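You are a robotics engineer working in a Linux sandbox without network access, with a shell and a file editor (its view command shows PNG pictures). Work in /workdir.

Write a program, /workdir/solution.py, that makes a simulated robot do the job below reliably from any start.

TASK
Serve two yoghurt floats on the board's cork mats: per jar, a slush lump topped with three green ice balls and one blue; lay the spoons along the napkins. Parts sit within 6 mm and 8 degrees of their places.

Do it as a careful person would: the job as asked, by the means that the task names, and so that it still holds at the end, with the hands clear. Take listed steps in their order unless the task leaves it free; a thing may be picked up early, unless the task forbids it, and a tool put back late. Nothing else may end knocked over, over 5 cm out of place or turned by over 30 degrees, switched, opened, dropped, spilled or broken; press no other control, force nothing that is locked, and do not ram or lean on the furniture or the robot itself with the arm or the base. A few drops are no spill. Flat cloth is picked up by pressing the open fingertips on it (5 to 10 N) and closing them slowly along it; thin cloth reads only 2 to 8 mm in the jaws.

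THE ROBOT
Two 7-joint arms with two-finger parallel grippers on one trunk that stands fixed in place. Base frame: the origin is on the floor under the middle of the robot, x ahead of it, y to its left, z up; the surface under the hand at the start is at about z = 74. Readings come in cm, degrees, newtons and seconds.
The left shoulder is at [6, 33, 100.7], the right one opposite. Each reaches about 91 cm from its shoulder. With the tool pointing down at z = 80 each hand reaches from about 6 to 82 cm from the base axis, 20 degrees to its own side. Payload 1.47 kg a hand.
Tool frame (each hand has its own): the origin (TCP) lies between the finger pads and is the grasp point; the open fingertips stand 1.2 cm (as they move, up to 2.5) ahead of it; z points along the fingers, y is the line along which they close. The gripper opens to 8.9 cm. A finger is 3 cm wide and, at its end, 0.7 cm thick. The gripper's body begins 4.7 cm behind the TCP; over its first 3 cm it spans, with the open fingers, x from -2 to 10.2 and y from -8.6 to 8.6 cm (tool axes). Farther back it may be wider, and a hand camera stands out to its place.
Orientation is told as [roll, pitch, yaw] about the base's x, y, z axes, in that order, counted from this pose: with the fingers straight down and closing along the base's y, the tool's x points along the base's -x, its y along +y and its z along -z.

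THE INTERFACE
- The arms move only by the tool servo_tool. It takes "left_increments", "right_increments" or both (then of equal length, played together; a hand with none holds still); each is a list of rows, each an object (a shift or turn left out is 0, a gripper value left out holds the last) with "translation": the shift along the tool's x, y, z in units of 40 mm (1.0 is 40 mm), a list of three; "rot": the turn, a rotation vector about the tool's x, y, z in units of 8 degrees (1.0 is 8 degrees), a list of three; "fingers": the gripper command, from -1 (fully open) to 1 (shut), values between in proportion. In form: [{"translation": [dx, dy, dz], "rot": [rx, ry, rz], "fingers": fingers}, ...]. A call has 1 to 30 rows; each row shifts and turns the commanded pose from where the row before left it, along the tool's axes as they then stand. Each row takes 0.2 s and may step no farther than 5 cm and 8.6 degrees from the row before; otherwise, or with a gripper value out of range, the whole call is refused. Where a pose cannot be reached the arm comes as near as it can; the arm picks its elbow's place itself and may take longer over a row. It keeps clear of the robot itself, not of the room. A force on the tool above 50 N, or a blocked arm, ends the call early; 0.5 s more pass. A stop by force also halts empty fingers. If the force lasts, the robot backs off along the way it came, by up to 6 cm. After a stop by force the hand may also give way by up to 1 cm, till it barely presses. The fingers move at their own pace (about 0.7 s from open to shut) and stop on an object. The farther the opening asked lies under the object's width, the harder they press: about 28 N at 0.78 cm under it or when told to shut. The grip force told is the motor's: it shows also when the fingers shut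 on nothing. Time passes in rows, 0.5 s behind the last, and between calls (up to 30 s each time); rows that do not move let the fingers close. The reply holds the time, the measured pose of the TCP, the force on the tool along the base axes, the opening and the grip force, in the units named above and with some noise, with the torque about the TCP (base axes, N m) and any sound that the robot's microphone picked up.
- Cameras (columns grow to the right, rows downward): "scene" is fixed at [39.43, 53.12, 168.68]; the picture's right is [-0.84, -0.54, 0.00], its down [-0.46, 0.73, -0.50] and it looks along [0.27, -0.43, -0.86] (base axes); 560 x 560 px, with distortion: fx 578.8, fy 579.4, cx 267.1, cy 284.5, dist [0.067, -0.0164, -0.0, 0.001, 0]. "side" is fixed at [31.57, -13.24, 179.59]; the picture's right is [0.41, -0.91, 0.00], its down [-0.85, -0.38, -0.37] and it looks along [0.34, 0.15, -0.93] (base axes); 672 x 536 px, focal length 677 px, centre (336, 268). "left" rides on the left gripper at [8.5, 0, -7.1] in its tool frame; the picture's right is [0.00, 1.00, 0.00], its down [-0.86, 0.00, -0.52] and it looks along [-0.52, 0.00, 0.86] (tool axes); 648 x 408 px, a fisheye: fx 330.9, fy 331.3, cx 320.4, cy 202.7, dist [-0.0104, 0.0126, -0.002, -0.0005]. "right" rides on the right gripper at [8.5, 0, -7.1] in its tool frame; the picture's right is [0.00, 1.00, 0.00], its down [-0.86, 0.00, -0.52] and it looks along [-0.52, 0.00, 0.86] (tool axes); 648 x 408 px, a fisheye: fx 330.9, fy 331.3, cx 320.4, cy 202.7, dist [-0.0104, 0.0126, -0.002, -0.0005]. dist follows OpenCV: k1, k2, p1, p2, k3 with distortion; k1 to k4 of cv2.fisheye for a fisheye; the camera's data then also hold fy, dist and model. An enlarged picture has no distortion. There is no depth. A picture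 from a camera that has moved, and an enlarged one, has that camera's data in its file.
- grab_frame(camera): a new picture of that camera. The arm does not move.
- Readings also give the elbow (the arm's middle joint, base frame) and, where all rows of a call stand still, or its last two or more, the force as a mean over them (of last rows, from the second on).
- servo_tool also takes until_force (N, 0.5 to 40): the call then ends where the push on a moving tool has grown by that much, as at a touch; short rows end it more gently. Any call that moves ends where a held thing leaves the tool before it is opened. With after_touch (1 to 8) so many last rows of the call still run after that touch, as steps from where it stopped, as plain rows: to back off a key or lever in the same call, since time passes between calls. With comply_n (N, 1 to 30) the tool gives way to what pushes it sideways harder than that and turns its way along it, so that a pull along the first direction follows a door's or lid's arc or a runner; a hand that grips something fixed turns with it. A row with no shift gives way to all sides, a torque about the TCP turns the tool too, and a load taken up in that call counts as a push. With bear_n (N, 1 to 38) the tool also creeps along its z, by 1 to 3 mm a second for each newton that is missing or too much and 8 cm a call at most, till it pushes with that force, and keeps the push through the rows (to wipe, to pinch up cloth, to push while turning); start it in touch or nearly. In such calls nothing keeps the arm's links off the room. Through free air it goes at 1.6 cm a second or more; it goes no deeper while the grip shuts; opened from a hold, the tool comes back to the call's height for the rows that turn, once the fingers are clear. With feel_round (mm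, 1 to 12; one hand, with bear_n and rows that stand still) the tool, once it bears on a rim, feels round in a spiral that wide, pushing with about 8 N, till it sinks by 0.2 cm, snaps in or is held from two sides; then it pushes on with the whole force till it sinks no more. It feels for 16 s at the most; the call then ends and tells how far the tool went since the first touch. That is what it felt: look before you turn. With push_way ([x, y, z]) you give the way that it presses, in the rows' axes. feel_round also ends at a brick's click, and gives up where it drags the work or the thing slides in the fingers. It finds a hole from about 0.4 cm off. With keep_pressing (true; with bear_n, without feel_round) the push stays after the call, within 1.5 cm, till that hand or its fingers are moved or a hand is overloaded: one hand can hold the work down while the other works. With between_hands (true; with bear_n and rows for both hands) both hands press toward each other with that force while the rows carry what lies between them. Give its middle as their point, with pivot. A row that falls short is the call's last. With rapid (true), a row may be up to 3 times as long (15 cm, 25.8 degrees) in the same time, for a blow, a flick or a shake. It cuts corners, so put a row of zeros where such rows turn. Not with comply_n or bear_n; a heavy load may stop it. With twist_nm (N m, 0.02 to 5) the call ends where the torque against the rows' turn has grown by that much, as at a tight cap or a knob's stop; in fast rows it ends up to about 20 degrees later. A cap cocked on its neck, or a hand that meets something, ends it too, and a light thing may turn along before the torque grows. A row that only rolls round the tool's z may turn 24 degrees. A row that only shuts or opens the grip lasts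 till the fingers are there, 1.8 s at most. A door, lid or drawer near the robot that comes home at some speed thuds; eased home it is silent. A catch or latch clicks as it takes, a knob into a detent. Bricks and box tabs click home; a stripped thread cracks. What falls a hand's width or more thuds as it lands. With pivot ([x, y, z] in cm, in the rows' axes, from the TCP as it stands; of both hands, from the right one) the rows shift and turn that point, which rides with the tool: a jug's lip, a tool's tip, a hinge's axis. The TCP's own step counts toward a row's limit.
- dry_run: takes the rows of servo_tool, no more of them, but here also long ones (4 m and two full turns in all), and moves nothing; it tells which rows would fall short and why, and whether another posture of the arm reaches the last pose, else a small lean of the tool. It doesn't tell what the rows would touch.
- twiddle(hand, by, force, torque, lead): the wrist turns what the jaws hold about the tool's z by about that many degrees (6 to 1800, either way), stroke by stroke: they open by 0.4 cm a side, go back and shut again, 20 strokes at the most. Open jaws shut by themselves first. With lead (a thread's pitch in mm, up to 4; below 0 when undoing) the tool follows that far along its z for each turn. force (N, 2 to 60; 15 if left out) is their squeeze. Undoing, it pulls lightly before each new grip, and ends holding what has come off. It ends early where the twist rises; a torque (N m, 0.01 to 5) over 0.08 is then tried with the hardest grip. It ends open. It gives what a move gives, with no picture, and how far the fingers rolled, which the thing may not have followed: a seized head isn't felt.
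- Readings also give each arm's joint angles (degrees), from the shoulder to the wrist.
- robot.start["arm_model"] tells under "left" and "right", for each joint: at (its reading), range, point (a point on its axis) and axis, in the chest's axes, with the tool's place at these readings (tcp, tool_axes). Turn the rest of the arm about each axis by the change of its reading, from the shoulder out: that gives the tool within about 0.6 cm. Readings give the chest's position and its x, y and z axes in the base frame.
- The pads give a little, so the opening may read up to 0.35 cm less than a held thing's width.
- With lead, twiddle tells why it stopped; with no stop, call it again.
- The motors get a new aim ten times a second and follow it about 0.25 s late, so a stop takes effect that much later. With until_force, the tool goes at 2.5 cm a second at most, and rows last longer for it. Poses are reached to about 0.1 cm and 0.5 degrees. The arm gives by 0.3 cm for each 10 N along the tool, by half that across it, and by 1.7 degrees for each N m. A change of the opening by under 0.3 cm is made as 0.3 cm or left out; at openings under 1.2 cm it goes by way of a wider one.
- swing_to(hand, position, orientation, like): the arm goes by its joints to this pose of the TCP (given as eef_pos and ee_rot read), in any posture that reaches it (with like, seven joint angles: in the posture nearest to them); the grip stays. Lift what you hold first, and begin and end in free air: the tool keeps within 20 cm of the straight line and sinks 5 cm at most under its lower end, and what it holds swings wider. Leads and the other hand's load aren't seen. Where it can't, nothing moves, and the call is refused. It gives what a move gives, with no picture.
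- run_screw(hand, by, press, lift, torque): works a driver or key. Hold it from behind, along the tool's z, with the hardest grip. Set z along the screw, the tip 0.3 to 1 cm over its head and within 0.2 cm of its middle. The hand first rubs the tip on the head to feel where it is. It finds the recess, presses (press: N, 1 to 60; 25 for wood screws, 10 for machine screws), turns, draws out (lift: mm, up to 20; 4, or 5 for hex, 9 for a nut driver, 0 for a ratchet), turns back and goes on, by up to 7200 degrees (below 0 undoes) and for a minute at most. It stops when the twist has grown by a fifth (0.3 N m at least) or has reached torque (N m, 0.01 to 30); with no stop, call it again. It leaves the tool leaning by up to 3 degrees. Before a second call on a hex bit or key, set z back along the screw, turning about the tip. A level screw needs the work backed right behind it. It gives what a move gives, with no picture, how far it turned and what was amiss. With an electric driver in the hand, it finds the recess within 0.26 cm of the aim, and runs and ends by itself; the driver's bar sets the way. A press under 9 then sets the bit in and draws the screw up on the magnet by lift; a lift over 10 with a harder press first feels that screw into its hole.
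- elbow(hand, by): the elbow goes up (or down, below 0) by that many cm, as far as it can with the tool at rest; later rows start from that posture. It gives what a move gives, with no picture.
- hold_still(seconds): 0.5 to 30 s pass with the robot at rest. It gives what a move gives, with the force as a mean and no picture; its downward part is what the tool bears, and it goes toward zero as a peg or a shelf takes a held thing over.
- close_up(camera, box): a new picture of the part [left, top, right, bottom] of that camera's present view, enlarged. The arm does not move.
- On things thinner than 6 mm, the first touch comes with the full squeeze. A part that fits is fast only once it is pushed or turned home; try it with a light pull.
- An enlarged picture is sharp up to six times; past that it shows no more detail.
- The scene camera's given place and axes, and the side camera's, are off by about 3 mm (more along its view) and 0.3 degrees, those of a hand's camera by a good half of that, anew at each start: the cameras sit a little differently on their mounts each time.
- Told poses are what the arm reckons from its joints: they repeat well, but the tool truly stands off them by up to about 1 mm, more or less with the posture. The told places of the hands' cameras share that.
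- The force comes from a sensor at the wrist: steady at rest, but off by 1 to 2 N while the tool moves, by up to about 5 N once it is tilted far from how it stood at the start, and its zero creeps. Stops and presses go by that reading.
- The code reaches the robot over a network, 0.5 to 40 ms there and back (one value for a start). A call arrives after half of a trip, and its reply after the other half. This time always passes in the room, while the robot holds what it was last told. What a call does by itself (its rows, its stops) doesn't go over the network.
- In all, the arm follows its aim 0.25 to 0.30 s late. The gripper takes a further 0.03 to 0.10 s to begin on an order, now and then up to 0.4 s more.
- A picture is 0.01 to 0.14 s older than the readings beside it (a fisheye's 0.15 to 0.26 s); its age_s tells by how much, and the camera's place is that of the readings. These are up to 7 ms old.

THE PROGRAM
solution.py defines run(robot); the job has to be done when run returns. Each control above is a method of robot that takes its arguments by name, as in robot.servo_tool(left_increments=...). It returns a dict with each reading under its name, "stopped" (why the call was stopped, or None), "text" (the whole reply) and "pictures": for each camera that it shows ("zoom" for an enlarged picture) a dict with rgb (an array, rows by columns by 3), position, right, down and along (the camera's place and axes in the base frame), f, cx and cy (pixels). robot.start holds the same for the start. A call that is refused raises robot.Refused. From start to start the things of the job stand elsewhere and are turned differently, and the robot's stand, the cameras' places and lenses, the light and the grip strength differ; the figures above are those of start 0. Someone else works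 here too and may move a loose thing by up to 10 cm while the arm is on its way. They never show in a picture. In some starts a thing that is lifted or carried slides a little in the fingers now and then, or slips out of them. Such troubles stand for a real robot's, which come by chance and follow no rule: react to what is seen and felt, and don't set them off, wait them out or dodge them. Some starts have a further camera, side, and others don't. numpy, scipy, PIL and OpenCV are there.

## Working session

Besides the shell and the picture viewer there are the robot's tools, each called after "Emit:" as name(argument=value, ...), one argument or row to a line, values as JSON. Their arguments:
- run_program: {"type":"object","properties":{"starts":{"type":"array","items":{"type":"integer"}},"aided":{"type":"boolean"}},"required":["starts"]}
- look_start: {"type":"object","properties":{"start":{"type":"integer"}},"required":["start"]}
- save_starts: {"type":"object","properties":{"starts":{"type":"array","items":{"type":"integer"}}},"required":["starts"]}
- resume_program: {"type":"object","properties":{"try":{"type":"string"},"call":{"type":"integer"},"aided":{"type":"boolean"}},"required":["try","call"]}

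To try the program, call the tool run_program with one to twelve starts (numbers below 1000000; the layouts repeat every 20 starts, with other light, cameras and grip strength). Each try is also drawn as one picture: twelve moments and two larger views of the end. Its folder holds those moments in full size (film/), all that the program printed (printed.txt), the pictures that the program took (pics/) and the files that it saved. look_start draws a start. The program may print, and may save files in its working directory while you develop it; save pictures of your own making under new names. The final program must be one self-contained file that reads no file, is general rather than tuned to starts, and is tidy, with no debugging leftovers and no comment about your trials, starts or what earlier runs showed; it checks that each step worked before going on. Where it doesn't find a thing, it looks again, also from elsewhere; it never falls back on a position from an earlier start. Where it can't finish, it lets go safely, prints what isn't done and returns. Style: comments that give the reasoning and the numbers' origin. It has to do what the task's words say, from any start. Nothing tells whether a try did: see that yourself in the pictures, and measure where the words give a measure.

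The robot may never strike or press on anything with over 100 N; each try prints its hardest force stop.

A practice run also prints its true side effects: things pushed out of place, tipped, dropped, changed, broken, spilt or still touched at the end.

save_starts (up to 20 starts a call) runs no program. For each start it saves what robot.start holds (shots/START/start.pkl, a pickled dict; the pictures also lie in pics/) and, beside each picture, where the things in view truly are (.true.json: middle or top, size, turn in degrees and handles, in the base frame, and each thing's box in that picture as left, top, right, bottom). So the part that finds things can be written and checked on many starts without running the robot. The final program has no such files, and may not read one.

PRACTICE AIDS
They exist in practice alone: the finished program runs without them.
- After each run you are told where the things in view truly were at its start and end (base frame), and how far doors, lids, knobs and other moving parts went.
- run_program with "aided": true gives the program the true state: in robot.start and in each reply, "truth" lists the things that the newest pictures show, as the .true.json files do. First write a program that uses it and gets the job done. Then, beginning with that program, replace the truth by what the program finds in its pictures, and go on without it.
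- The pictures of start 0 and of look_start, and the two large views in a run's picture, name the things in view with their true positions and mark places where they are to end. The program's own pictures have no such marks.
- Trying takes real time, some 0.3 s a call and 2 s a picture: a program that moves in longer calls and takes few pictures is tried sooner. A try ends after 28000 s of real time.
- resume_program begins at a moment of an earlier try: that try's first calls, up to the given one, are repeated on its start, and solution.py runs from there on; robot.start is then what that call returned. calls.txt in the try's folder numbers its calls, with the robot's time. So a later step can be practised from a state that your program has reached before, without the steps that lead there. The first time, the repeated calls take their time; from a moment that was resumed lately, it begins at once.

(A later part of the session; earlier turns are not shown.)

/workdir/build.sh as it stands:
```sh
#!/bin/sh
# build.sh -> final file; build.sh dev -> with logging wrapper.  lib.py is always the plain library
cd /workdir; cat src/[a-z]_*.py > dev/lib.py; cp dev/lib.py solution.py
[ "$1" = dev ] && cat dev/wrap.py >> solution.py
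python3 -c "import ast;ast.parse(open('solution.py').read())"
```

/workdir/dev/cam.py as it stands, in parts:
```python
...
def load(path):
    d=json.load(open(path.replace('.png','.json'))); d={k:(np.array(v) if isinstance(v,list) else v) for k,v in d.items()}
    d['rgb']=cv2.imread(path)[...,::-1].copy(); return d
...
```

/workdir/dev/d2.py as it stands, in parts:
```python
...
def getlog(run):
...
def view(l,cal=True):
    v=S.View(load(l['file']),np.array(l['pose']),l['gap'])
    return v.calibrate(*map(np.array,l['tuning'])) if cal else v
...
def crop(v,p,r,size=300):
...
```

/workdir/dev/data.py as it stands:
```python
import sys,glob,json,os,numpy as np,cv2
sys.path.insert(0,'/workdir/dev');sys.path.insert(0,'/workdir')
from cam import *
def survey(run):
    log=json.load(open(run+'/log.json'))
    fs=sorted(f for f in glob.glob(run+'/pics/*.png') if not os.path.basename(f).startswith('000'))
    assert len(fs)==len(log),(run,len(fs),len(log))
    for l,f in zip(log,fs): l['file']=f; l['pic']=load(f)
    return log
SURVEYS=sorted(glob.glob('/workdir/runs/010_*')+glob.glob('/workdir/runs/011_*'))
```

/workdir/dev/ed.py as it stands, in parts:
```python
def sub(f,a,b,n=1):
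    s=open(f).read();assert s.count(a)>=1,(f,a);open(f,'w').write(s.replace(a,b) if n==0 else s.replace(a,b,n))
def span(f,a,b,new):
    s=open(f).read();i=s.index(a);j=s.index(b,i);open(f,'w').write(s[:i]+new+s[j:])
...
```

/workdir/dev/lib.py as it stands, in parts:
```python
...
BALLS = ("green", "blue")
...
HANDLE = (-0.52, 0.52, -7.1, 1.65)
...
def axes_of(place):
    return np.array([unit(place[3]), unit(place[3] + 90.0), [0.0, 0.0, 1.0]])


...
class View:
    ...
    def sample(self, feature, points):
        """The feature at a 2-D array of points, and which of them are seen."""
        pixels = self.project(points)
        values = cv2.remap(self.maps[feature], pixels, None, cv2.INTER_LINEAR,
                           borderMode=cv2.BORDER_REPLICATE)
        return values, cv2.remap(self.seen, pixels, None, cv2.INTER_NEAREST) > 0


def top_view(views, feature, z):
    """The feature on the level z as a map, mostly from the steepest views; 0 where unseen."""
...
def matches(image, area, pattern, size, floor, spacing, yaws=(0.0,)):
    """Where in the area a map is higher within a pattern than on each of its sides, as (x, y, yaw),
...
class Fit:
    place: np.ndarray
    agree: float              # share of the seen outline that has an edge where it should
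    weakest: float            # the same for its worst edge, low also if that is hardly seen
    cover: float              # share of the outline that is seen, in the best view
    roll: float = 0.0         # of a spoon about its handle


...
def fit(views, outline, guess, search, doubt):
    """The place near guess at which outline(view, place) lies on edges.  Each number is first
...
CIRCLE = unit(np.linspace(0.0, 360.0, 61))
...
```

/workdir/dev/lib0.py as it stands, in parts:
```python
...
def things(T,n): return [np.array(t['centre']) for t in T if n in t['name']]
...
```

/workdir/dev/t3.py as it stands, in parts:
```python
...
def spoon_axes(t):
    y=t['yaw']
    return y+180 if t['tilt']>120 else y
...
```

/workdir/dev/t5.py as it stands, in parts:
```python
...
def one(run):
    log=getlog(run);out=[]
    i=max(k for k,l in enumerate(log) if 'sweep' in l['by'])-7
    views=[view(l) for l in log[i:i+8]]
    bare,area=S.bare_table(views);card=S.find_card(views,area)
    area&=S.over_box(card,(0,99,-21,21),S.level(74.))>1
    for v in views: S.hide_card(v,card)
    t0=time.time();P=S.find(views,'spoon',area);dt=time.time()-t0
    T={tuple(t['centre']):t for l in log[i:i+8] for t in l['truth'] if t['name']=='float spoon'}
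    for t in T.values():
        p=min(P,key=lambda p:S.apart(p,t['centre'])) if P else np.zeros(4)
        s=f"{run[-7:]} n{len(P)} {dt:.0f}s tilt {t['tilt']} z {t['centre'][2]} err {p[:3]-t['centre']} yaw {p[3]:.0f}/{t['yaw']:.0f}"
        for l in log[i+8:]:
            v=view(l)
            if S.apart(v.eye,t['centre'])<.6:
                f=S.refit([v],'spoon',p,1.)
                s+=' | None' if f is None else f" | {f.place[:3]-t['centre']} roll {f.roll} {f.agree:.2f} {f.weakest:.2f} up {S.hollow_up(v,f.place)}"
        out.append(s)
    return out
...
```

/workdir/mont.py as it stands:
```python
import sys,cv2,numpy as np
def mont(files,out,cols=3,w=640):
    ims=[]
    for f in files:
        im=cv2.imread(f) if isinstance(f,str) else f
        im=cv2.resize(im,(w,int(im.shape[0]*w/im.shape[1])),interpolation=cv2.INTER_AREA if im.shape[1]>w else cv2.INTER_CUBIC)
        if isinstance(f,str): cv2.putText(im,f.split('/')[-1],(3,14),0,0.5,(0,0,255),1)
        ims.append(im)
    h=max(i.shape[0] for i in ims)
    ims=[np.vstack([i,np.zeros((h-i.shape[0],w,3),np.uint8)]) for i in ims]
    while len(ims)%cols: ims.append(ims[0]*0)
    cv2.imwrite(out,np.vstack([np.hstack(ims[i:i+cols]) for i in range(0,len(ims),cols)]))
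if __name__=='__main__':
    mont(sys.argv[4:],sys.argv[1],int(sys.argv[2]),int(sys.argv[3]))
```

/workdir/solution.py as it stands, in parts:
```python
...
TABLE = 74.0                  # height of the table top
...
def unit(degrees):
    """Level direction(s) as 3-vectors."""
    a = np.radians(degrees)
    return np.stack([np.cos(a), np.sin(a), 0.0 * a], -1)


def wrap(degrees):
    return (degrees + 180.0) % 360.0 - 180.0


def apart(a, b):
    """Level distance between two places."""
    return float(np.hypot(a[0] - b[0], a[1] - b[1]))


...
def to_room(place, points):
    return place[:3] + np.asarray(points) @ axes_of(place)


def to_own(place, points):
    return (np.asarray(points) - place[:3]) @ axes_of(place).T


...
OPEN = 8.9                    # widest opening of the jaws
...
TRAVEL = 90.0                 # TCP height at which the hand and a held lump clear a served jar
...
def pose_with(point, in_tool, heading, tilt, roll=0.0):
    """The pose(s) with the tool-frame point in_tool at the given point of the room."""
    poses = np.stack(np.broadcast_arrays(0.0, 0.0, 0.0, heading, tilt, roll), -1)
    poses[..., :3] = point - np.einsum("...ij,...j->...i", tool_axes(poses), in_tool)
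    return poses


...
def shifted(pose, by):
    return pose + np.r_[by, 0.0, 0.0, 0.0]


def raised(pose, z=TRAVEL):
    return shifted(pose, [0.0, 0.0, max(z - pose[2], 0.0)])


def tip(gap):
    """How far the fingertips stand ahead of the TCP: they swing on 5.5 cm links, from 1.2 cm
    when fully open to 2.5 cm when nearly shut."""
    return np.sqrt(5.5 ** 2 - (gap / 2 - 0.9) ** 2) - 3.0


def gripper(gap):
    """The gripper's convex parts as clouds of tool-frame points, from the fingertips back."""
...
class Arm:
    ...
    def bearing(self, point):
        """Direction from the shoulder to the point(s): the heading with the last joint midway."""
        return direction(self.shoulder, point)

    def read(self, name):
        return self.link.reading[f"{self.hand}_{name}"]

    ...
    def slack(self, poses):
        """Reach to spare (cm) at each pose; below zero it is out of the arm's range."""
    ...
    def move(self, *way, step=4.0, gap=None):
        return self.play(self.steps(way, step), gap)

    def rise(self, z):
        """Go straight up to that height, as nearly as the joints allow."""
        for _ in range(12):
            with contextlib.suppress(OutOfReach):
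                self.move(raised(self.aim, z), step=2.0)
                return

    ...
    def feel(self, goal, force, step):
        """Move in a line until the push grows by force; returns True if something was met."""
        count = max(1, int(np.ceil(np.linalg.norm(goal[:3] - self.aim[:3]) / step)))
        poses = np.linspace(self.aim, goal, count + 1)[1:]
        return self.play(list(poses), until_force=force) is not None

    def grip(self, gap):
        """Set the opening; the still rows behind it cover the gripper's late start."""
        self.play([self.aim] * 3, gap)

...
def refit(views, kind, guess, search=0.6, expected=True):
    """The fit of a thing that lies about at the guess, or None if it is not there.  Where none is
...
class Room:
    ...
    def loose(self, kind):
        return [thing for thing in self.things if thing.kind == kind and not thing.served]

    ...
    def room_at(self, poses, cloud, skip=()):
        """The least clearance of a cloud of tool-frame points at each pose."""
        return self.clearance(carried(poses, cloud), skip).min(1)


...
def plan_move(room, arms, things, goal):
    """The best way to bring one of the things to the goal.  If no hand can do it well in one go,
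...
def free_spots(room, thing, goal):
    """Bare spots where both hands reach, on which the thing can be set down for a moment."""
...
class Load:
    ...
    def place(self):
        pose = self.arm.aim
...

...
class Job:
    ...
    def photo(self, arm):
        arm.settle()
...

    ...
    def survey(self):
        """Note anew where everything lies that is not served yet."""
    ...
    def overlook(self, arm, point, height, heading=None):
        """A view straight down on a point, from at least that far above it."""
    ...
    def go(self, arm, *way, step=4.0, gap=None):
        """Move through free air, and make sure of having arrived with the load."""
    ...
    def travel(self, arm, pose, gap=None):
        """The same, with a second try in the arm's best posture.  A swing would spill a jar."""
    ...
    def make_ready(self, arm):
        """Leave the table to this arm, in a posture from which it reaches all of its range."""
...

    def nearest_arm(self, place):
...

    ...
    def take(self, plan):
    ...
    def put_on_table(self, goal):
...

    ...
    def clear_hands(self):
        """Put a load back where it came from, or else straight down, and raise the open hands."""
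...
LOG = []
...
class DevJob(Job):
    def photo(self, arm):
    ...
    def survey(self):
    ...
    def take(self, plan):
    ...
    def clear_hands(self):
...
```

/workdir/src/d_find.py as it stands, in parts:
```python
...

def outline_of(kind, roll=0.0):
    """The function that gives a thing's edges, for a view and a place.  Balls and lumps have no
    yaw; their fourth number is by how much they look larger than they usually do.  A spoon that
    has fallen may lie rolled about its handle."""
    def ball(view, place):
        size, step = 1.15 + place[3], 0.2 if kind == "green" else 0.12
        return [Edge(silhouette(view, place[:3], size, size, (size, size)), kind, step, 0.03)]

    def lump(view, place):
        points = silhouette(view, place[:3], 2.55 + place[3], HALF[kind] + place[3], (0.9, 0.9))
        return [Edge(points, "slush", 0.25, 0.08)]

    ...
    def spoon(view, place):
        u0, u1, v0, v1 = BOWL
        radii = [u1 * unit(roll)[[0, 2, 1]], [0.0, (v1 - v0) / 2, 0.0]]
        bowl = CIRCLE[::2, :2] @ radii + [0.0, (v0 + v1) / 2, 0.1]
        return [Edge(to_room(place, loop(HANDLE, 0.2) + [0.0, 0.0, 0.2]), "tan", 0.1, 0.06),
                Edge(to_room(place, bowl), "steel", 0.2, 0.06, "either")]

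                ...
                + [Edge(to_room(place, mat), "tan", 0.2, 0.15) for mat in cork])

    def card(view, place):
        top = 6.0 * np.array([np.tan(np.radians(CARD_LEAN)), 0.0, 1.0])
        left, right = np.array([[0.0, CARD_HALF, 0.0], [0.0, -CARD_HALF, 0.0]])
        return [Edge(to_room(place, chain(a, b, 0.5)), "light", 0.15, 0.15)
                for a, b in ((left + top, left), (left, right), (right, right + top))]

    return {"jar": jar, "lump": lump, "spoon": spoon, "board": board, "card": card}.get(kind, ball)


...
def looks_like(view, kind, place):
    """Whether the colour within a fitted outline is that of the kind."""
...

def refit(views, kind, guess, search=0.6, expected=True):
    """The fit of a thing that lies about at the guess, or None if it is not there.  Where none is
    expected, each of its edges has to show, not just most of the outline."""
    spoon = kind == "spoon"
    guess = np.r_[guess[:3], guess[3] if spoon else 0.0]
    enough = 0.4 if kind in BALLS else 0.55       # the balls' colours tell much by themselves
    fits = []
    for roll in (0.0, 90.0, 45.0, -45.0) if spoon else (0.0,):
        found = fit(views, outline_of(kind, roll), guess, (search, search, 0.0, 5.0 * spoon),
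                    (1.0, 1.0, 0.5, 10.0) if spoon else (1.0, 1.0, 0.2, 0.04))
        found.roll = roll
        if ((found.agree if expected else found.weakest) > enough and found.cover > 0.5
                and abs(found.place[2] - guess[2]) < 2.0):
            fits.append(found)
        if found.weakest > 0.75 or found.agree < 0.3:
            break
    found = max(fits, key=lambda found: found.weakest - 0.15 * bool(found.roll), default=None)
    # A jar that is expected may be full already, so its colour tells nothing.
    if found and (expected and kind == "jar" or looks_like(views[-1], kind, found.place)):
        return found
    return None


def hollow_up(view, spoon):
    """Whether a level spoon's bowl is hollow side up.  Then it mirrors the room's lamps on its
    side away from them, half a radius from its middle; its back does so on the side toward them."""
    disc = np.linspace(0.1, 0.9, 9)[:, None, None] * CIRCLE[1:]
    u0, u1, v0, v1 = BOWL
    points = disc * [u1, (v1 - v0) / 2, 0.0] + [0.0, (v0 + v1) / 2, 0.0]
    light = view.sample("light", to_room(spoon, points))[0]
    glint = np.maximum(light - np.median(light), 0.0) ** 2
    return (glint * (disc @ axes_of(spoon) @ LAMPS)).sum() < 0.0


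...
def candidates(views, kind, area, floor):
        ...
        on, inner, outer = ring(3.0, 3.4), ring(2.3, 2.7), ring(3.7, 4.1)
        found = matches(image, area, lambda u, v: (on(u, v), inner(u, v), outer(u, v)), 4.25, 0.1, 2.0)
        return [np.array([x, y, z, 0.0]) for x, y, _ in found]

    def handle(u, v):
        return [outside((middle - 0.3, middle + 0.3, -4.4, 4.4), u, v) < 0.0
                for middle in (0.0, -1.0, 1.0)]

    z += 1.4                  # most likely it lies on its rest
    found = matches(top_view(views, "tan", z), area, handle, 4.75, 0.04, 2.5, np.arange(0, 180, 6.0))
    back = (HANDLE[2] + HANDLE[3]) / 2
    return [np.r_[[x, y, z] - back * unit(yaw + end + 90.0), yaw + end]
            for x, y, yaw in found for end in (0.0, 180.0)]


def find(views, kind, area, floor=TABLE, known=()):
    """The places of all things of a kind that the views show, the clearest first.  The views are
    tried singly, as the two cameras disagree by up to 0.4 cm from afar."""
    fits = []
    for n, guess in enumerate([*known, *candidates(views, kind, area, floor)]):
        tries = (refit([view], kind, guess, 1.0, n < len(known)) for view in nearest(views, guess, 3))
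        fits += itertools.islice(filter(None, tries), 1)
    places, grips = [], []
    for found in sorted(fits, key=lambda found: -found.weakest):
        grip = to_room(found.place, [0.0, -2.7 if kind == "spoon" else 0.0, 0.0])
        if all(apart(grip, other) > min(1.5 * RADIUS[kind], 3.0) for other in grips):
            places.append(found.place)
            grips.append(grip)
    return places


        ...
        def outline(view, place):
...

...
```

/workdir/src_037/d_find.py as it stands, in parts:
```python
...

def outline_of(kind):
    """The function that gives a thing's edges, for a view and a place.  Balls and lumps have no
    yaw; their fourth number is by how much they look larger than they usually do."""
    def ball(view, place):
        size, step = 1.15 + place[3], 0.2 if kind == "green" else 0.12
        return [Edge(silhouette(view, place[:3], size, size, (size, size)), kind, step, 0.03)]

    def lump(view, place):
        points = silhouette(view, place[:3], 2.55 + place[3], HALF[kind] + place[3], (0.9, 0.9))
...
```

```bash
cd /workdir; for s in 22 23 26 27 28 29 31 20; do echo "== $s $(tail -1 runs/038_start$s/calls.txt | cut -c1-100)"; grep SPOON runs/038_start$s/notes.txt; done; cat dev/t3.py | head -30; python3 - <<'E'
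import json
l=json.load(open('/workdir/runs/038_start23/log.json'))
print([t for t in l[-1]['truth'] if 'spoon' in t['name']])
E
```

```text
== 22 114 166.1 s servo_tool
[20 t121] SPOON [73.4, -19.7, 74.7] 76.0 160
[23 t144] SPOON [75.1, -28.5, 76.1] -91.0 0
== 23 113 161.9 s servo_tool
[20 t116] SPOON [61.2, -14.0, 74.5] 79.0 180
[23 t140] SPOON [71.8, -25.2, 76.1] -104.0 0
== 26 120 180.2 s servo_tool
[20 t129] SPOON [66.2, -18.5, 74.9] 175.0 90
[23 t153] SPOON [56.2, 5.3, 76.2] 10.0 0
== 27 114 171.2 s servo_tool
[20 t122] SPOON [71.4, -14.2, 74.5] 82.0 180
[23 t148] SPOON [70.3, -12.1, 74.5] 90.0 180
== 28 104 145.0 s servo_tool
[19 t101] SPOON [68.4, -26.6, 76.3] -87.0 44
[22 t123] SPOON [68.9, -32.2, 76.1] -87.0 0
== 29 114 168.6 s servo_tool
[20 t122] SPOON [67.5, -22.7, 75.3] -180.0 90
[23 t146] SPOON [70.9, -29.5, 75.3] -87.0 0
== 31 116 179.9 s servo_tool
[20 t125] SPOON [77.3, 0.0, 74.5] 100.0 180
[23 t150] SPOON [78.6, -11.3, 76.2] -76.0 1
== 20 114 175.8 s servo_tool
[20 t131] SPOON [76.1, -18.6, 76.1] -97.0 0
[23 t154] SPOON [55.1, -17.5, 75.3] -51.0 8
from d2 import *
def spoon_axes(t):
    y=t['yaw']
    return y+180 if t['tilt']>120 else y
if __name__=='__main__':
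  ims=[]
  for run in ('038_start23','038_start31','038_start25','038_start30','038_start26'):
    log=getlog(run);L=[l for l in log[16:] if 'overlook' in l['by'] and l['by'][2]=='run']
    for k in range(0,len(L),3)[:1 if run[-2:]!='25' else 2]:
        t=min([t for t in L[k]['truth'] if t['name']=='float spoon'],key=lambda t:S.apart(t['centre'],view(L[k]).eye))
        if t['tilt']==90: continue
        p=np.r_[t['centre'],spoon_axes(t)]
        for l in L[k:k+3]:
            v=view(l);im=crop(v,S.to_room(p,[0,4.2,0]),3.2,215)[0];cv2.putText(im,f"{run[-2:]} t{t['tilt']} {S.to_own(p,v.eye).round()}",(3,14),0,.45,(0,0,255),1);ims.append(im)
  while len(ims)%6: ims.append(ims[0]*0)
  cv2.imwrite('/tmp/a.png',np.vstack([np.hstack(ims[i:i+6]) for i in range(0,len(ims),6)]))
[{'name': 'float spoon', 'centre': [61.2, -14.0, 74.5], 'size': [2.5, 14.2, 1.0], 'yaw': 79.0, 'tilt': 180, 'foot_top_z': [74.0, 75.0]}, {'name': 'float spoon', 'centre': [71.8, -25.2, 76.1], 'size': [2.5, 14.2, 1.0], 'yaw': -104.0, 'tilt': 0, 'foot_top_z': [75.6, 76.6]}, {'name': 'spoon rest', 'centre': [70.1, -22.1, 75.1], 'size': [9.0, 8.6, 2.2], 'yaw': -104.0, 'tilt': 0, 'foot_top_z': [74.0, 76.2]}]
```

```bash
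cd /workdir; cat > dev/x_roll.py <<'E'

def spoons_now(job, arm):
    job.photo(arm)
    return [t for t in LOG[-1]['truth'] if t['name']=='float spoon']
def run(robot):
  try:
    job=DevJob(robot);job.clear_hands();job.survey();room=job.room
    T={}
    for l in LOG[-8:]:
        for t in l['truth']:
            if t['name']=='float spoon' and t['tilt']>60: T[tuple(t['centre'])]=t
    t=list(T.values())[0]
    p=np.r_[t['centre'],t['yaw']+180*(t['tilt']>120)]
    arm=job.nearest_arm(p);job.make_ready(arm)
    v=job.overlook(arm,p[:3],20.,arm.bearing(p))
    f=refit([v],'spoon',p,1.);print('fit',f.place-p,f.roll,f.agree)
    p=np.r_[f.place[:2],p[2],f.place[3]]
    room.things=[th for th in room.things if th.kind!='spoon']
    for rep in range(2):
        b=arm.bearing(p);heading=min((b+wrap(p[3]+e-b) for e in (0,180)),key=lambda h:abs(h-b))
        best=None
        for sign in (1,-1):
            way=sign*unit(p[3])
            top=to_room(p,[0,V,0]);top[2]=TABLE+1.0
            first=pose_with(top-way*0.8,[0,0,tip(0.)],heading,0.)
            last=shifted(first,way*3.45)
            r=room.room_at(np.array([first,last]),np.vstack(gripper(0.))).min()
            if best is None or r>best[0]: best=r,first,last
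        r,first,last=best;print('room',r,'slack',arm.slack([first,last]))
        job.travel(arm,raised(first),0.)
        job.go(arm,shifted(first,[0,0,1.5]),step=2.)
        met=arm.feel(shifted(first,[0,0,-.6]),1.5,.07);print('met',met,arm.aim[2]-first[2])
        arm.move(shifted(arm.aim,[0,0,-DEEP]))
        for k in range(4):
            arm.feel(arm.aim+(last-first)/4,8.,.1)
            s=min(spoons_now(job,arm),key=lambda s:apart(s['centre'],p))
            print(k,np.array(s['centre'])-p[:3],s['yaw'],s['tilt'],np.array(arm.read('contact_force')))
        arm.rise(TRAVEL);arm.grip(OPEN)
        s=min(spoons_now(job,arm),key=lambda s:apart(s['centre'],p));print('end',s['centre'],s['yaw'],s['tilt'])
        break
    job.clear_hands()
  except Exception: print('CRASH', traceback.format_exc()[-500:])
  json.dump(LOG, open('log.json', 'w'))
V=-5.5;DEEP=.15
E
./build.sh dev; cat dev/x_roll.py >> solution.py
```

```text
(no output)
```

Emit:
resume_program(
  try="038_start23",
  call=113,
  aided=true,
)

```text
start 23: the program ran to its end; ended at 239 s after 55 calls; force stops 0; side effects: none; picture: runs/039_start23/film.png
truly, at the start (base frame, cm): serving board middle [59.8, 4.4, 74.9], turned -92.0 degrees; glass jar middle [60.1, 30.2, 78.6], turned -101.0 degrees; slush lump middle [43.6, 30.7, 75.7], turned -95.0 degrees; float spoon middle [73.1, -20.2, 76.1], turned -104.0 degrees; green ice ball middle [41.2, -13.8, 75.2], turned -170.0 degrees; green ice ball middle [34.8, -18.7, 75.2], turned -136.0 degrees; green ice ball middle [83.4, -5.8, 75.2], turned 91.0 degrees; blue ice ball middle [40.3, -36.3, 75.2], turned 58.0 degrees; glass jar middle [76.8, 26.4, 78.6], turned -22.0 degrees; slush lump middle [42.9, 22.7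, 75.7], turned -95.0 degrees; float spoon middle [71.8, -25.2, 76.1], turned -104.0 degrees; green ice ball middle [70.5, -4.4, 75.2], turned -51.0 degrees; green ice ball middle [42.2, 7.1, 75.2], turned 115.0 degrees; green ice ball middle [73.2, 14.6, 75.2], turned -105.0 degrees; blue ice ball middle [75.6, -7.7, 75.2], turned -71.0 degrees; slush dish middle [43.2, 26.7, 74.4], turned -95.0 degrees
truly, at the end (base frame, cm): serving board middle [54.6, 4.0, 74.9], turned -92.0 degrees; glass jar middle [60.1, 30.2, 78.6], turned -101.0 degrees; slush lump middle [43.6, 30.7, 75.7], turned -95.0 degrees; float spoon middle [61.2, -14.0, 74.5], turned 79.0 degrees; green ice ball middle [41.2, -13.8, 75.2], turned -170.0 degrees; green ice ball middle [34.8, -18.7, 75.2], turned -136.0 degrees; green ice ball middle [83.4, -5.8, 75.2], turned 91.0 degrees; blue ice ball middle [40.3, -36.3, 75.2], turned 58.0 degrees; glass jar middle [76.8, 26.4, 78.6], turned -22.0 degrees; slush lump middle [42.9, 22.7, 75.7], turned -95.0 degrees; float spoon middle [71.8, -25.2, 76.1], turned -104.0 degrees; green ice ball middle [70.5, -4.4, 75.2], turned -51.0 degrees; green ice ball middle [42.2, 7.1, 75.2], turned 115.0 degrees; green ice ball middle [73.2, 14.6, 75.2], turned -105.0 degrees; blue ice ball middle [75.6, -7.7, 75.2], turned -71.0 degrees; ice ball mould middle [55.5, -24.0, 74.4], turned -90.0 degrees
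fit [ 0.07 -0.03  0.24 -0.37] 0.0 0.9384615384615385
room -1.5510314711933777 slack [17.47 18.16]
met True 0.7241360134997876
0 [-0.07  0.03  0.  ] 79.0 180 [-0.3  0.2  0.4]
1 [-0.07  0.03  0.  ] 79.0 180 [0.  0.1 0. ]
2 [-0.07  0.03  0.  ] 79.0 180 [-0.3  0.7  0.2]
3 [-0.07  0.03  0.  ] 79.0 180 [-0.2  0.8 -0.2]
end [61.2, -14.0, 74.5] 79.0 180
```

```bash
cd /workdir; python3 - <<'E'
s=open('dev/x_roll.py').read()
s=s.replace("for sign in (1,-1):","for sign,V in itertools.product((1,-1),(-5.8,-3.,-0.5)):").replace("if best is None or r>best[0]: best=r,first,last","r=min(r,.8)-.01*V\n            if best is None or r>best[0]: best=r,first,last")
s=s.replace("print('room',r,","print('room',r,to_own(p,first[:3]),")
open('dev/x_roll.py','w').write(s)
E
./build.sh dev; cat dev/x_roll.py >> solution.py
```

```text
(no output)
```

Emit:
resume_program(
  try="038_start31",
  call=116,
  aided=true,
)

```text
start 31: the program ran to its end; ended at 250 s after 46 calls; force stops 0; side effects: none; picture: runs/040_start31/film.png
truly, at the start (base frame, cm): serving board middle [69.4, 17.4, 74.9], turned -84.0 degrees; glass jar middle [52.7, 23.5, 78.6], turned -166.0 degrees; slush lump middle [53.4, 51.0, 75.7], turned -59.0 degrees; float spoon middle [80.8, -5.4, 76.1], turned -75.0 degrees; green ice ball middle [69.1, -3.5, 75.2], turned 161.0 degrees; green ice ball middle [47.1, -22.6, 75.2], turned 86.0 degrees; green ice ball middle [41.4, -27.9, 75.2], turned -56.0 degrees; blue ice ball middle [36.3, -7.7, 75.2], turned 85.0 degrees; glass jar middle [78.3, 53.1, 78.6], turned 116.0 degrees; slush lump middle [57.5, 44.1, 75.7], turned -59.0 degrees; float spoon middle [82.1, -10.4, 76.1], turned -75.0 degrees; green ice ball middle [73.1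, -25.4, 75.2], turned 169.0 degrees; green ice ball middle [47.8, 14.2, 75.2], turned 138.0 degrees; green ice ball middle [41.2, 7.5, 75.2], turned 51.0 degrees; blue ice ball middle [49.0, 8.7, 75.2], turned -100.0 degrees
truly, at the end (base frame, cm): serving board middle [69.4, 17.4, 74.9], turned -84.0 degrees; glass jar middle [52.7, 23.5, 78.6], turned -166.0 degrees; slush lump middle [53.4, 51.0, 75.7], turned -59.0 degrees; float spoon middle [77.3, 0.0, 74.5], turned 100.0 degrees; green ice ball middle [69.1, -3.5, 75.2], turned 161.0 degrees; green ice ball middle [47.1, -22.6, 75.2], turned 86.0 degrees; green ice ball middle [41.4, -27.9, 75.2], turned -56.0 degrees; blue ice ball middle [36.3, -7.7, 75.2], turned 85.0 degrees; glass jar middle [78.3, 53.1, 78.6], turned 116.0 degrees; slush lump middle [57.5, 44.1, 75.7], turned -59.0 degrees; float spoon middle [78.6, -11.3, 76.2], turned -76.0 degrees; green ice ball middle [73.1, -25.4, 75.2], turned 169.0 degrees; green ice ball middle [47.8, 14.2, 75.2], turned 138.0 degrees; green ice ball middle [41.2, 7.5, 75.2], turned 51.0 degrees; blue ice ball middle [49.0, 8.7, 75.2], turned -100.0 degrees; spoon rest middle [79.1, -8.5, 75.1], turned -75.0 degrees
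fit [-0.03  0.01  0.06  0.05] 0.0 0.8461538461538461
room 0.17526831853732733 [-0.8  -5.8   2.93] slack [-1.69 -3.82]
CRASH , line 1478, in go
    stopped = arm.play(poses[first:first + leg], gap)
  File "solution.py", line 289, in play
    return self.link.play({self: poses}, gap, **options)
           ~~~~~~~~~~~~~~^^^^^^^^^^^^^^^^^^^^^^^^^^^^^^^
  File "solution.py", line 1910, in servo
    try: st = _servo(self, rows, gap, **o)
              ~~~~~~^^^^^^^^^^^^^^^^^^^^^^
  File "solution.py", line 361, in play
    raise OutOfReach("an arm fell short of its aim")
<run_path>.OutOfReach: an arm fell short of its aim
```

```bash
cd /workdir; python3 - <<'E'
s=open('dev/x_roll.py').read()
s=s.replace("""    room.things=[th for th in room.things if th.kind!='spoon']
""","""    th=min(room.loose('spoon'),key=lambda th:apart(th.place,p));th.place=p.copy()
    if MOVE:
        plan=next(pl for pl in (plan_move(room,job.arms,[th],spot) for spot in free_spots(room,th,None)) if pl and pl.score>-3)
        job.make_ready(plan.arm);job.take(plan);job.put_on_table(plan.goal);arm=plan.arm
        v=job.overlook(arm,th.place[:3],20.,arm.bearing(th.place))
        f=refit([v],'spoon',th.place,1.);p=np.r_[f.place[:2],74.5,f.place[3]]
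        print('moved',p,[(s['centre'],s['tilt']) for s in spoons_now(job,arm)])
    room.things.remove(th)
""").replace("V=-5.5;","MOVE=1;")
s=s.replace("r=min(r,.8)-.01*V","r=min(r,.8)-.01*V")
open('dev/x_roll.py','w').write(s)
E
./build.sh dev; cat dev/x_roll.py >> solution.py
```

```text
(no output)
```

Emit:
resume_program(
  try="038_start31",
  call=116,
  aided=true,
)

```text
start 31: the program ran to its end; ended at 232 s after 32 calls; force stops 0; side effects: none; picture: runs/041_start31/film.png
truly, at the start (base frame, cm): serving board middle [69.4, 17.4, 74.9], turned -84.0 degrees; glass jar middle [52.7, 23.5, 78.6], turned -166.0 degrees; slush lump middle [53.4, 51.0, 75.7], turned -59.0 degrees; float spoon middle [80.8, -5.4, 76.1], turned -75.0 degrees; green ice ball middle [69.1, -3.5, 75.2], turned 161.0 degrees; green ice ball middle [47.1, -22.6, 75.2], turned 86.0 degrees; green ice ball middle [41.4, -27.9, 75.2], turned -56.0 degrees; blue ice ball middle [36.3, -7.7, 75.2], turned 85.0 degrees; glass jar middle [78.3, 53.1, 78.6], turned 116.0 degrees; slush lump middle [57.5, 44.1, 75.7], turned -59.0 degrees; float spoon middle [82.1, -10.4, 76.1], turned -75.0 degrees; green ice ball middle [73.1, -25.4, 75.2], turned 169.0 degrees; green ice ball middle [47.8, 14.2, 75.2], turned 138.0 degrees; green ice ball middle [41.2, 7.5, 75.2], turned 51.0 degrees; blue ice ball middle [49.0, 8.7, 75.2], turned -100.0 degrees
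truly, at the end (base frame, cm): serving board middle [69.4, 17.4, 74.9], turned -84.0 degrees; glass jar middle [52.7, 23.5, 78.6], turned -166.0 degrees; slush lump middle [53.4, 51.0, 75.7], turned -59.0 degrees; float spoon middle [77.3, 0.0, 74.5], turned 100.0 degrees; green ice ball middle [69.1, -3.5, 75.2], turned 161.0 degrees; green ice ball middle [47.1, -22.6, 75.2], turned 86.0 degrees; green ice ball middle [41.4, -27.9, 75.2], turned -56.0 degrees; blue ice ball middle [36.3, -7.7, 75.2], turned 85.0 degrees; glass jar middle [78.3, 53.1, 78.6], turned 116.0 degrees; slush lump middle [57.5, 44.1, 75.7], turned -59.0 degrees; float spoon middle [78.6, -11.3, 76.2], turned -76.0 degrees; green ice ball middle [73.1, -25.4, 75.2], turned 169.0 degrees; green ice ball middle [47.8, 14.2, 75.2], turned 138.0 degrees; green ice ball middle [41.2, 7.5, 75.2], turned 51.0 degrees; blue ice ball middle [49.0, 8.7, 75.2], turned -100.0 degrees; spoon rest middle [79.1, -8.5, 75.1], turned -75.0 degrees
fit [-0.07 -0.02  0.05  0.01] 0.0 0.8692307692307693
CRASH Traceback (most recent call last):
  File "solution.py", line 1947, in run
    plan=next(pl for pl in (plan_move(room,job.arms,[th],spot) for spot in free_spots(room,th,None)) if pl and pl.score>-3)
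StopIteration
```

```bash
cd /workdir; sed -i 's/if pl and pl.score>-3)/if pl);print(plan.score,plan.hold.family,plan.goal.place)/' dev/x_roll.py; ./build.sh dev; cat dev/x_roll.py >> solution.py
```

```text
(no output)
```

Emit:
resume_program(
  try="038_start31",
  call=116,
  aided=true,
)

```text
start 31: the program ran to its end; ended at 315 s after 82 calls; force stops 0; side effects: none; picture: runs/042_start31/film.png
truly, at the start (base frame, cm): serving board middle [69.4, 17.4, 74.9], turned -84.0 degrees; glass jar middle [52.7, 23.5, 78.6], turned -166.0 degrees; slush lump middle [53.4, 51.0, 75.7], turned -59.0 degrees; float spoon middle [80.8, -5.4, 76.1], turned -75.0 degrees; green ice ball middle [69.1, -3.5, 75.2], turned 161.0 degrees; green ice ball middle [47.1, -22.6, 75.2], turned 86.0 degrees; green ice ball middle [41.4, -27.9, 75.2], turned -56.0 degrees; blue ice ball middle [36.3, -7.7, 75.2], turned 85.0 degrees; glass jar middle [78.3, 53.1, 78.6], turned 116.0 degrees; slush lump middle [57.5, 44.1, 75.7], turned -59.0 degrees; float spoon middle [82.1, -10.4, 76.1], turned -75.0 degrees; green ice ball middle [73.1, -25.4, 75.2], turned 169.0 degrees; green ice ball middle [47.8, 14.2, 75.2], turned 138.0 degrees; green ice ball middle [41.2, 7.5, 75.2], turned 51.0 degrees; blue ice ball middle [49.0, 8.7, 75.2], turned -100.0 degrees
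truly, at the end (base frame, cm): serving board middle [69.4, 17.4, 74.9], turned -84.0 degrees; glass jar middle [52.7, 23.5, 78.6], turned -166.0 degrees; slush lump middle [53.4, 51.0, 75.7], turned -59.0 degrees; float spoon middle [35.6, 15.5, 74.5], turned -173.0 degrees; green ice ball middle [69.1, -3.5, 75.2], turned 161.0 degrees; green ice ball middle [47.1, -22.6, 75.2], turned 86.0 degrees; green ice ball middle [41.4, -27.9, 75.2], turned -56.0 degrees; blue ice ball middle [36.3, -7.7, 75.2], turned 85.0 degrees; glass jar middle [78.3, 53.1, 78.6], turned 116.0 degrees; slush lump middle [57.5, 44.1, 75.7], turned -59.0 degrees; float spoon middle [78.6, -11.3, 76.2], turned -76.0 degrees; green ice ball middle [73.1, -25.4, 75.2], turned 169.0 degrees; green ice ball middle [47.8, 14.2, 75.2], turned 138.0 degrees; green ice ball middle [41.2, 7.5, 75.2], turned 51.0 degrees; blue ice ball middle [49.0, 8.7, 75.2], turned -100.0 degrees; slush dish middle [55.4, 47.6, 74.4], turned -59.0 degrees
fit [-0.06 -0.02  0.03  0.09] 0.0 0.8461538461538461
-12.6318298448104 (-2.8, 90.0, np.float64(48.0), 10.0) [32.  15.  74.5  0. ]
moved [32.13 15.13 74.5   6.65] [([32.1, 15.1, 74.5], 180), ([78.6, -11.3, 76.2], 1)]
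room 0.8580000000000001 [-0.8  -5.8   2.93] slack [19.65 19.82]
met True -0.015863986500221472
0 [0.77 0.17 0.  ] -173.0 180 [-1.4  0.4  4.5]
1 [1.57 0.27 0.  ] -173.0 180 [-1.3  0.1  4.3]
2 [2.57 0.47 0.  ] -173.0 180 [-1.3 -0.4  4.4]
3 [3.37 0.47 0.  ] -173.0 180 [-1.2  0.7  4.2]
end [35.6, 15.5, 74.5] -173.0 180
```

```bash
cd /workdir; cat dev/t4.py; cd dev; cat > t6.py <<'E'
from d2 import *
from t3 import spoon_axes
def glint(view,spoon):
    disc=np.linspace(.1,.9,9)[:,None,None]*S.CIRCLE[1:]
    pts=disc*[1.25,1.7,0]+[0,5.2,0]
    light,seen=view.sample('light',S.to_room(spoon,pts))
    g=np.maximum(light-np.median(light),0)**2
    return (g[...,None]*(disc@S.axes_of(spoon))).sum((0,1))[:2]/g.sum(),light.max(),np.median(light),seen.mean()
if __name__=='__main__':
  for run in sorted(glob.glob('/workdir/runs/037*')+glob.glob('/workdir/runs/036*')):
    try: log=getlog(run)
    except Exception: continue
    for l in log:
        if 'check_on_board' in l['by'] and 'review' not in l['by']:
            v=view(l)
            for t in l['truth']:
                if t['name']=='float spoon' and S.apart(v.eye,t['centre'])<1.5:
                    p=np.r_[t['centre'],spoon_axes(t)];f=S.refit([v],'spoon',p)
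                    if f is None: print(run[-8:],'none');continue
                    g=glint(v,f.place);print(run[-8:],t['tilt'],(v.eye-S.to_room(p,[0,5.2,0])).round(),g[0],'%.2f %.2f %.2f'%g[1:],f.roll,'%.2f'%f.weakest)
E
python3 t6.py
```

```text
from d2 import *
from t3 import spoon_axes
import collections
def glint(v,p):
    disc=np.linspace(0.1,0.9,9)[:,None,None]*S.CIRCLE[:-1]
    pts=S.to_room(p,disc*[1.25,1.7,0]+[0,5.2,0])
    light,seen=v.sample('light',pts)
    if seen.mean()<0.99: return None
    w=np.maximum(light-np.median(light),0)**2*np.linalg.norm(disc,axis=2)
    return (w[...,None]*disc).sum((0,1))/w.sum()@S.axes_of(p)
R=collections.defaultdict(list)
for run in sorted(glob.glob('/workdir/runs/0[123]*')):
    try: log=getlog(run)
    except Exception: continue
    for l in log:
        T=[t for t in l.get('truth') or [] if t['name']=='float spoon' and t['tilt'] in (0,1,2,180)]
        if not T or l.get('load') or l['pose'][2]>97: continue
        v=None
        for t in T:
            p=np.r_[t['centre'],spoon_axes(t)];b=S.to_room(p,[0,5.2,0])
            eye=np.array(l['pose'][:3])+S.tool_axes(np.array(l['pose']))@S.CAMERA
            d=(eye-b)[:2]/(eye-b)[2]
            if np.linalg.norm(d)>0.45: continue
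            v=v or view(l);f=S.refit([v],'spoon',p)
            if f is None: continue
            g=glint(v,f.place)
            if g is not None: R[run.split('start')[1],t['tilt']>90].append(np.r_[g[:2],d])
for k,a in R.items():
    a=np.array(a);print(k,len(a),'gx %.2f..%.2f gy %.2f..%.2f | eye x %.2f..%.2f'%(a[:,0].min(),a[:,0].max(),a[:,1].min(),a[:,1].max(),a[:,2].min(),a[:,2].max()))
start106 0 [ 1. -5. 24.] [0.27 0.12] 1.70 0.76 1.00 0.0 0.63
start106 0 [ 1. -5. 24.] [0.33 0.16] 1.70 0.70 1.00 0.0 0.37
start148 0 [-6. -0. 24.] [0.52 0.34] 1.69 0.65 1.00 0.0 0.50
start148 0 [-5. -0. 24.] [0.56 0.29] 1.69 0.69 1.00 0.0 0.90
start169 0 [-5.  1. 24.] [0.6  0.33] 1.70 0.77 1.00 0.0 0.47
start169 180 [-5.  0. 24.] [-0.41 -0.33] 1.70 0.95 1.00 0.0 0.53
start190 0 [ 2.  5. 24.] [0.27 0.01] 1.70 0.87 1.00 0.0 0.87
start190 0 [ 1.  5. 24.] [0.13 0.53] 1.48 0.57 1.00 0.0 0.77
start274 0 [-0. -5. 24.] [0.34 0.18] 1.69 0.65 1.00 0.0 0.57
start274 0 [ 0. -5. 24.] [0.38 0.21] 1.67 0.64 1.00 0.0 0.47
start295 0 [-0. -5. 24.] [0.35 0.16] 1.65 0.69 1.00 0.0 0.60
start295 0 [-0. -5. 24.] [0.39 0.17] 1.69 0.76 1.00 0.0 0.57
start316 0 [ 5.  1. 24.] [0.29 0.22] 1.66 0.79 1.00 0.0 0.80
start316 0 [ 5.  1. 24.] [0.26 0.22] 1.54 0.71 1.00 0.0 0.70
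start358 0 [-5. -0. 24.] [0.39 0.25] 1.20 0.57 1.00 0.0 0.20
start358 0 [-5. -1. 24.] [0.64 0.23] 1.59 0.62 1.00 0.0 0.83
start379 0 [-1.  5. 24.] [0.32 0.21] 1.69 0.83 1.00 0.0 0.70
start379 0 [-1.  5. 24.] [0.26 0.19] 1.70 0.87 1.00 0.0 0.83
start400 0 [ 5.  1. 24.] [0.28 0.34] 1.59 0.74 1.00 0.0 0.73
start400 0 [ 5.  1. 24.] [0.27 0.33] 1.63 0.75 1.00 0.0 0.73
start421 0 [-5. -0. 24.] [0.35 0.17] 1.43 0.65 1.00 0.0 0.17
start421 0 [-5. -0. 24.] [0.56 0.27] 1.69 0.78 1.00 0.0 0.80
```

```bash
cd /workdir; cat dev/ed.py; ls dev; nproc
```

```text
def sub(f,a,b,n=1):
    s=open(f).read();assert s.count(a)>=1,(f,a);open(f,'w').write(s.replace(a,b) if n==0 else s.replace(a,b,n))
def span(f,a,b,new):
    s=open(f).read();i=s.index(a);j=s.index(b,i);open(f,'w').write(s[:i]+new+s[j:])
A,B,C,D,E_,F=['/workdir/src/'+n+'.py' for n in ('a_head','b_arm','c_view','d_find','e_plan','f_job')]
W='/workdir/dev/wrap.py'
cam.py
d2.py
data.py
drops.py
ed.py
ev.py
inject.py
lib.py
lib0.py
rep.sh
survey_run.py
t.py
t1.py
t2.py
t3.py
t4.py
t5.py
t6.py
t_board.py
t_cal.py
t_cal2.py
t_col.py
t_edge.py
t_edge2.py
t_edge3.py
t_find.py
t_flip.py
t_ldrop.py
t_plan.py
t_reg.py
t_relay.py
t_right.py
t_s148.py
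t_shape.py
t_sp.py
t_stroke.py
t_sunk.py
t_tilt.py
t_top.py
wrap.py
x1.py
x2.py
x_dent.py
x_drop.py
x_drop2.py
x_fall.py
x_lean.py
x_right.py
x_roll.py
x_spoon.py
2
```

```bash
cd /workdir; python3 - <<'E'
import sys;sys.path.insert(0,'dev')
from ed import *
span(D,"def refit(","def hollow_up(",'''def refit(views, kind, guess, search=0.6, expected=True):
    """The fit of a thing that lies about at the guess, or None if it is not there.  Where none is
    expected, each of its edges has to show, not just most of the outline."""
    spoon = kind == "spoon"
    guess = np.r_[guess[:3], guess[3] if spoon else 0.0]
    found = fit(views, outline_of(kind), guess, (search, search, 0.0, 5.0 * spoon),
                (1.0, 1.0, 0.5, 10.0) if spoon else (1.0, 1.0, 0.2, 0.04))
    enough = 0.4 if kind in BALLS else 0.55       # the balls' colours tell much by themselves
    if spoon and found.agree > enough and found.weakest < 0.75:
        edgewise = fit(views, outline_of("spoon on edge"), found.place, (0.0,) * 4, (1.0, 1.0, 0.5, 10.0))
        found = edgewise if edgewise.agree > found.agree + 0.03 else found
        found.on_edge = found is edgewise
    if (min(found.agree, 1.0 if expected else found.weakest + 0.3 * spoon) < enough or found.cover < 0.5
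            or abs(found.place[2] - guess[2]) > 2.0):
        return None
    # A jar that is expected may be full already, so its colour tells nothing.
    return found if expected and kind == "jar" or looks_like(views[-1], kind, found.place) else None


''')
sub(D,"def outline_of(kind, roll=0.0):","def outline_of(kind):")
sub(D,"""they usually do.  A spoon that
    has fallen may lie rolled about its handle.\"\"\"""","""they usually do.\"\"\"""")
sub(D,"radii = [u1 * unit(roll)[[0, 2, 1]], [0.0, (v1 - v0) / 2, 0.0]]","radii = [[u1, 0.0, 0.0] if kind == \"spoon\" else [0.4, 0.0, u1], [0.0, (v1 - v0) / 2, 0.0]]")
sub(D,'''    return {"jar": jar, "lump": lump, "spoon": spoon, "board": board, "card": card}.get(kind, ball)''','''    return {"jar": jar, "lump": lump, "spoon": spoon, "spoon on edge": spoon, "board": board,
            "card": card}.get(kind, ball)''')
sub(C,"    roll: float = 0.0         # of a spoon about its handle\n","    on_edge: bool = False     # a spoon that has fallen may lie so\n")
span(D,"    z += 1.4 ","def find(",'''    guesses, back = [], (HANDLE[2] + HANDLE[3]) / 2
    for z in (z + 1.6, z):    # on its rest or on the board, or fallen on the table
        found = matches(top_view(views, "tan", z), area, handle, 4.75, 0.04, 2.5, np.arange(0, 180, 6.0))
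        guesses += [np.r_[[x, y, z] - back * unit(yaw + end + 90.0), yaw + end]
                    for x, y, yaw in found for end in (0.0, 180.0)]
    return guesses


''')
E
./build.sh dev; cd dev; sed -i 's/roll {f.roll}/edge {f.on_edge}/' t5.py; cat > /tmp/edge.py <<'E'
import sys;sys.path.insert(0,'/workdir/dev')
from d2 import *
ims=[]
for run in ('038_start26','038_start29','038_start28','038_start22'):
    log=getlog(run);L=[l for l in log[16:] if 'overlook' in l['by'] and l['by'][2]=='run']
    t=max([t for t in L[0]['truth'] if t['name']=='float spoon'],key=lambda t:t['tilt'])
    p=np.r_[t['centre'],t['yaw']]
    for l in L[:3]:
        v=view(l);im=crop(v,p,8.5,330)[0];ims.append(im)
cv2.imwrite('/tmp/a.png',np.vstack([np.hstack(ims[i::3]) for i in range(3)]))
E
python3 /tmp/edge.py; python3 t5.py
```

```text
start20 n2 7s tilt 0 z 76.1 err [ 0.07  0.   -0.17] yaw 263/-97 | [-0.01  0.02 -0.09] edge False 0.98 0.93 up True
start20 n2 7s tilt 8 z 75.3 err [ 0.12 -0.02 -0.4 ] yaw 308/-51 | [ 0.09  0.16 -0.17] edge False 0.85 0.57 up True
start21 n3 7s tilt 0 z 76.1 err [ 0.03 -0.05  0.03] yaw 269/-92 | [-0.02 -0.    0.02] edge False 0.98 0.93 up True
start21 n3 7s tilt 0 z 76.1 err [ 0.12 -0.1  -0.07] yaw 269/-92 | [ 0.01 -0.    0.  ] edge False 0.98 0.93 up True
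start22 n3 6s tilt 160 z 74.7 err [-0.38  0.04 -0.37] yaw 74/76 | None
start22 n3 6s tilt 0 z 76.1 err [-0.01  0.01 -0.09] yaw 269/-91 | [-0.05  0.01 -0.04] edge False 0.98 0.90 up True
start23 n3 7s tilt 180 z 74.5 err [0.25 0.07 1.43] yaw 259/79 | [-0.07 -0.02  0.6 ] edge False 0.91 0.90 up False
start23 n3 7s tilt 0 z 76.1 err [-0.06 -0.03 -0.05] yaw 256/-104 | [-0.05 -0.02  0.03] edge False 0.96 0.83 up True
start24 n2 8s tilt 0 z 76.1 err [-0.02 -0.06 -0.16] yaw 274/-86 | [-0.07 -0.02 -0.04] edge False 0.97 0.87 up True
start24 n2 8s tilt 0 z 76.1 err [-0.04  0.03  0.03] yaw 274/-87 | [-0.05  0.04 -0.04] edge False 0.98 0.90 up True
start25 n2 7s tilt 0 z 76.2 err [-0.51 -0.01 -0.95] yaw 270/-90 | [-0.03 -0.18 -0.03] edge False 0.96 0.83 up True
start25 n2 7s tilt 0 z 76.1 err [-0.09 -0.14 -0.01] yaw 267/-93 | [-0.02 -0.18 -0.  ] edge False 0.98 0.90 up True
start26 n3 7s tilt 90 z 74.9 err [-0.01 -0.16 -0.52] yaw 264/175 | [-0.01  0.02 -0.44] edge True 0.84 0.30 up False
start26 n3 7s tilt 0 z 76.2 err [-0.45 -0.16 -0.88] yaw 10/10 | [-0.09  0.    0.02] edge False 0.90 0.57 up True
start27 n3 7s tilt 180 z 74.5 err [ 0.15 -0.    0.63] yaw 262/82 | [ 0.06 -0.04  0.23] edge False 0.95 0.80 up False
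start27 n3 7s tilt 180 z 74.5 err [ 1.25 -2.1   0.63] yaw 262/90 | [ 1.07 -2.08  0.57] edge False 0.85 0.67 up False
start28 n5 7s tilt 44 z 76.3 err [-0.07 -0.11 -0.06] yaw 274/-87 | [-0.08 -0.07 -0.04] edge False 0.58 0.13 up True
start28 n5 7s tilt 0 z 76.1 err [-0.08  0.02 -0.13] yaw 274/-87 | [-0.05 -0.    0.03] edge False 0.98 0.93 up True
start29 n6 7s tilt 90 z 75.3 err [ 0.03 -0.14  0.46] yaw 275/-180 | [-0.04  0.05 -0.07] edge True 0.85 0.37 up True
start29 n6 7s tilt 0 z 75.3 err [ 0.05  0.1  -0.04] yaw 273/-87 | [-0.01  0.08 -0.07] edge False 0.97 0.87 up True
start30 n3 7s tilt 0 z 76.1 err [-0.3  -0.06  0.42] yaw 139/138 | [-0.15 -0.07  0.2 ] edge False 0.96 0.83 up True
start30 n3 7s tilt 0 z 76.1 err [-0.12  0.09 -0.15] yaw 252/-108 | [-0.06 -0.01 -0.01] edge False 0.97 0.87 up True
start31 n4 7s tilt 180 z 74.5 err [-0.4   0.44  1.47] yaw 280/100 | [-0.06 -0.03  0.05] edge True 0.82 0.20 up False
start31 n4 7s tilt 1 z 76.2 err [ 0.04 -0.01 -0.16] yaw 284/-76 | [-0.    0.01 -0.07] edge False 0.93 0.73 up True
```

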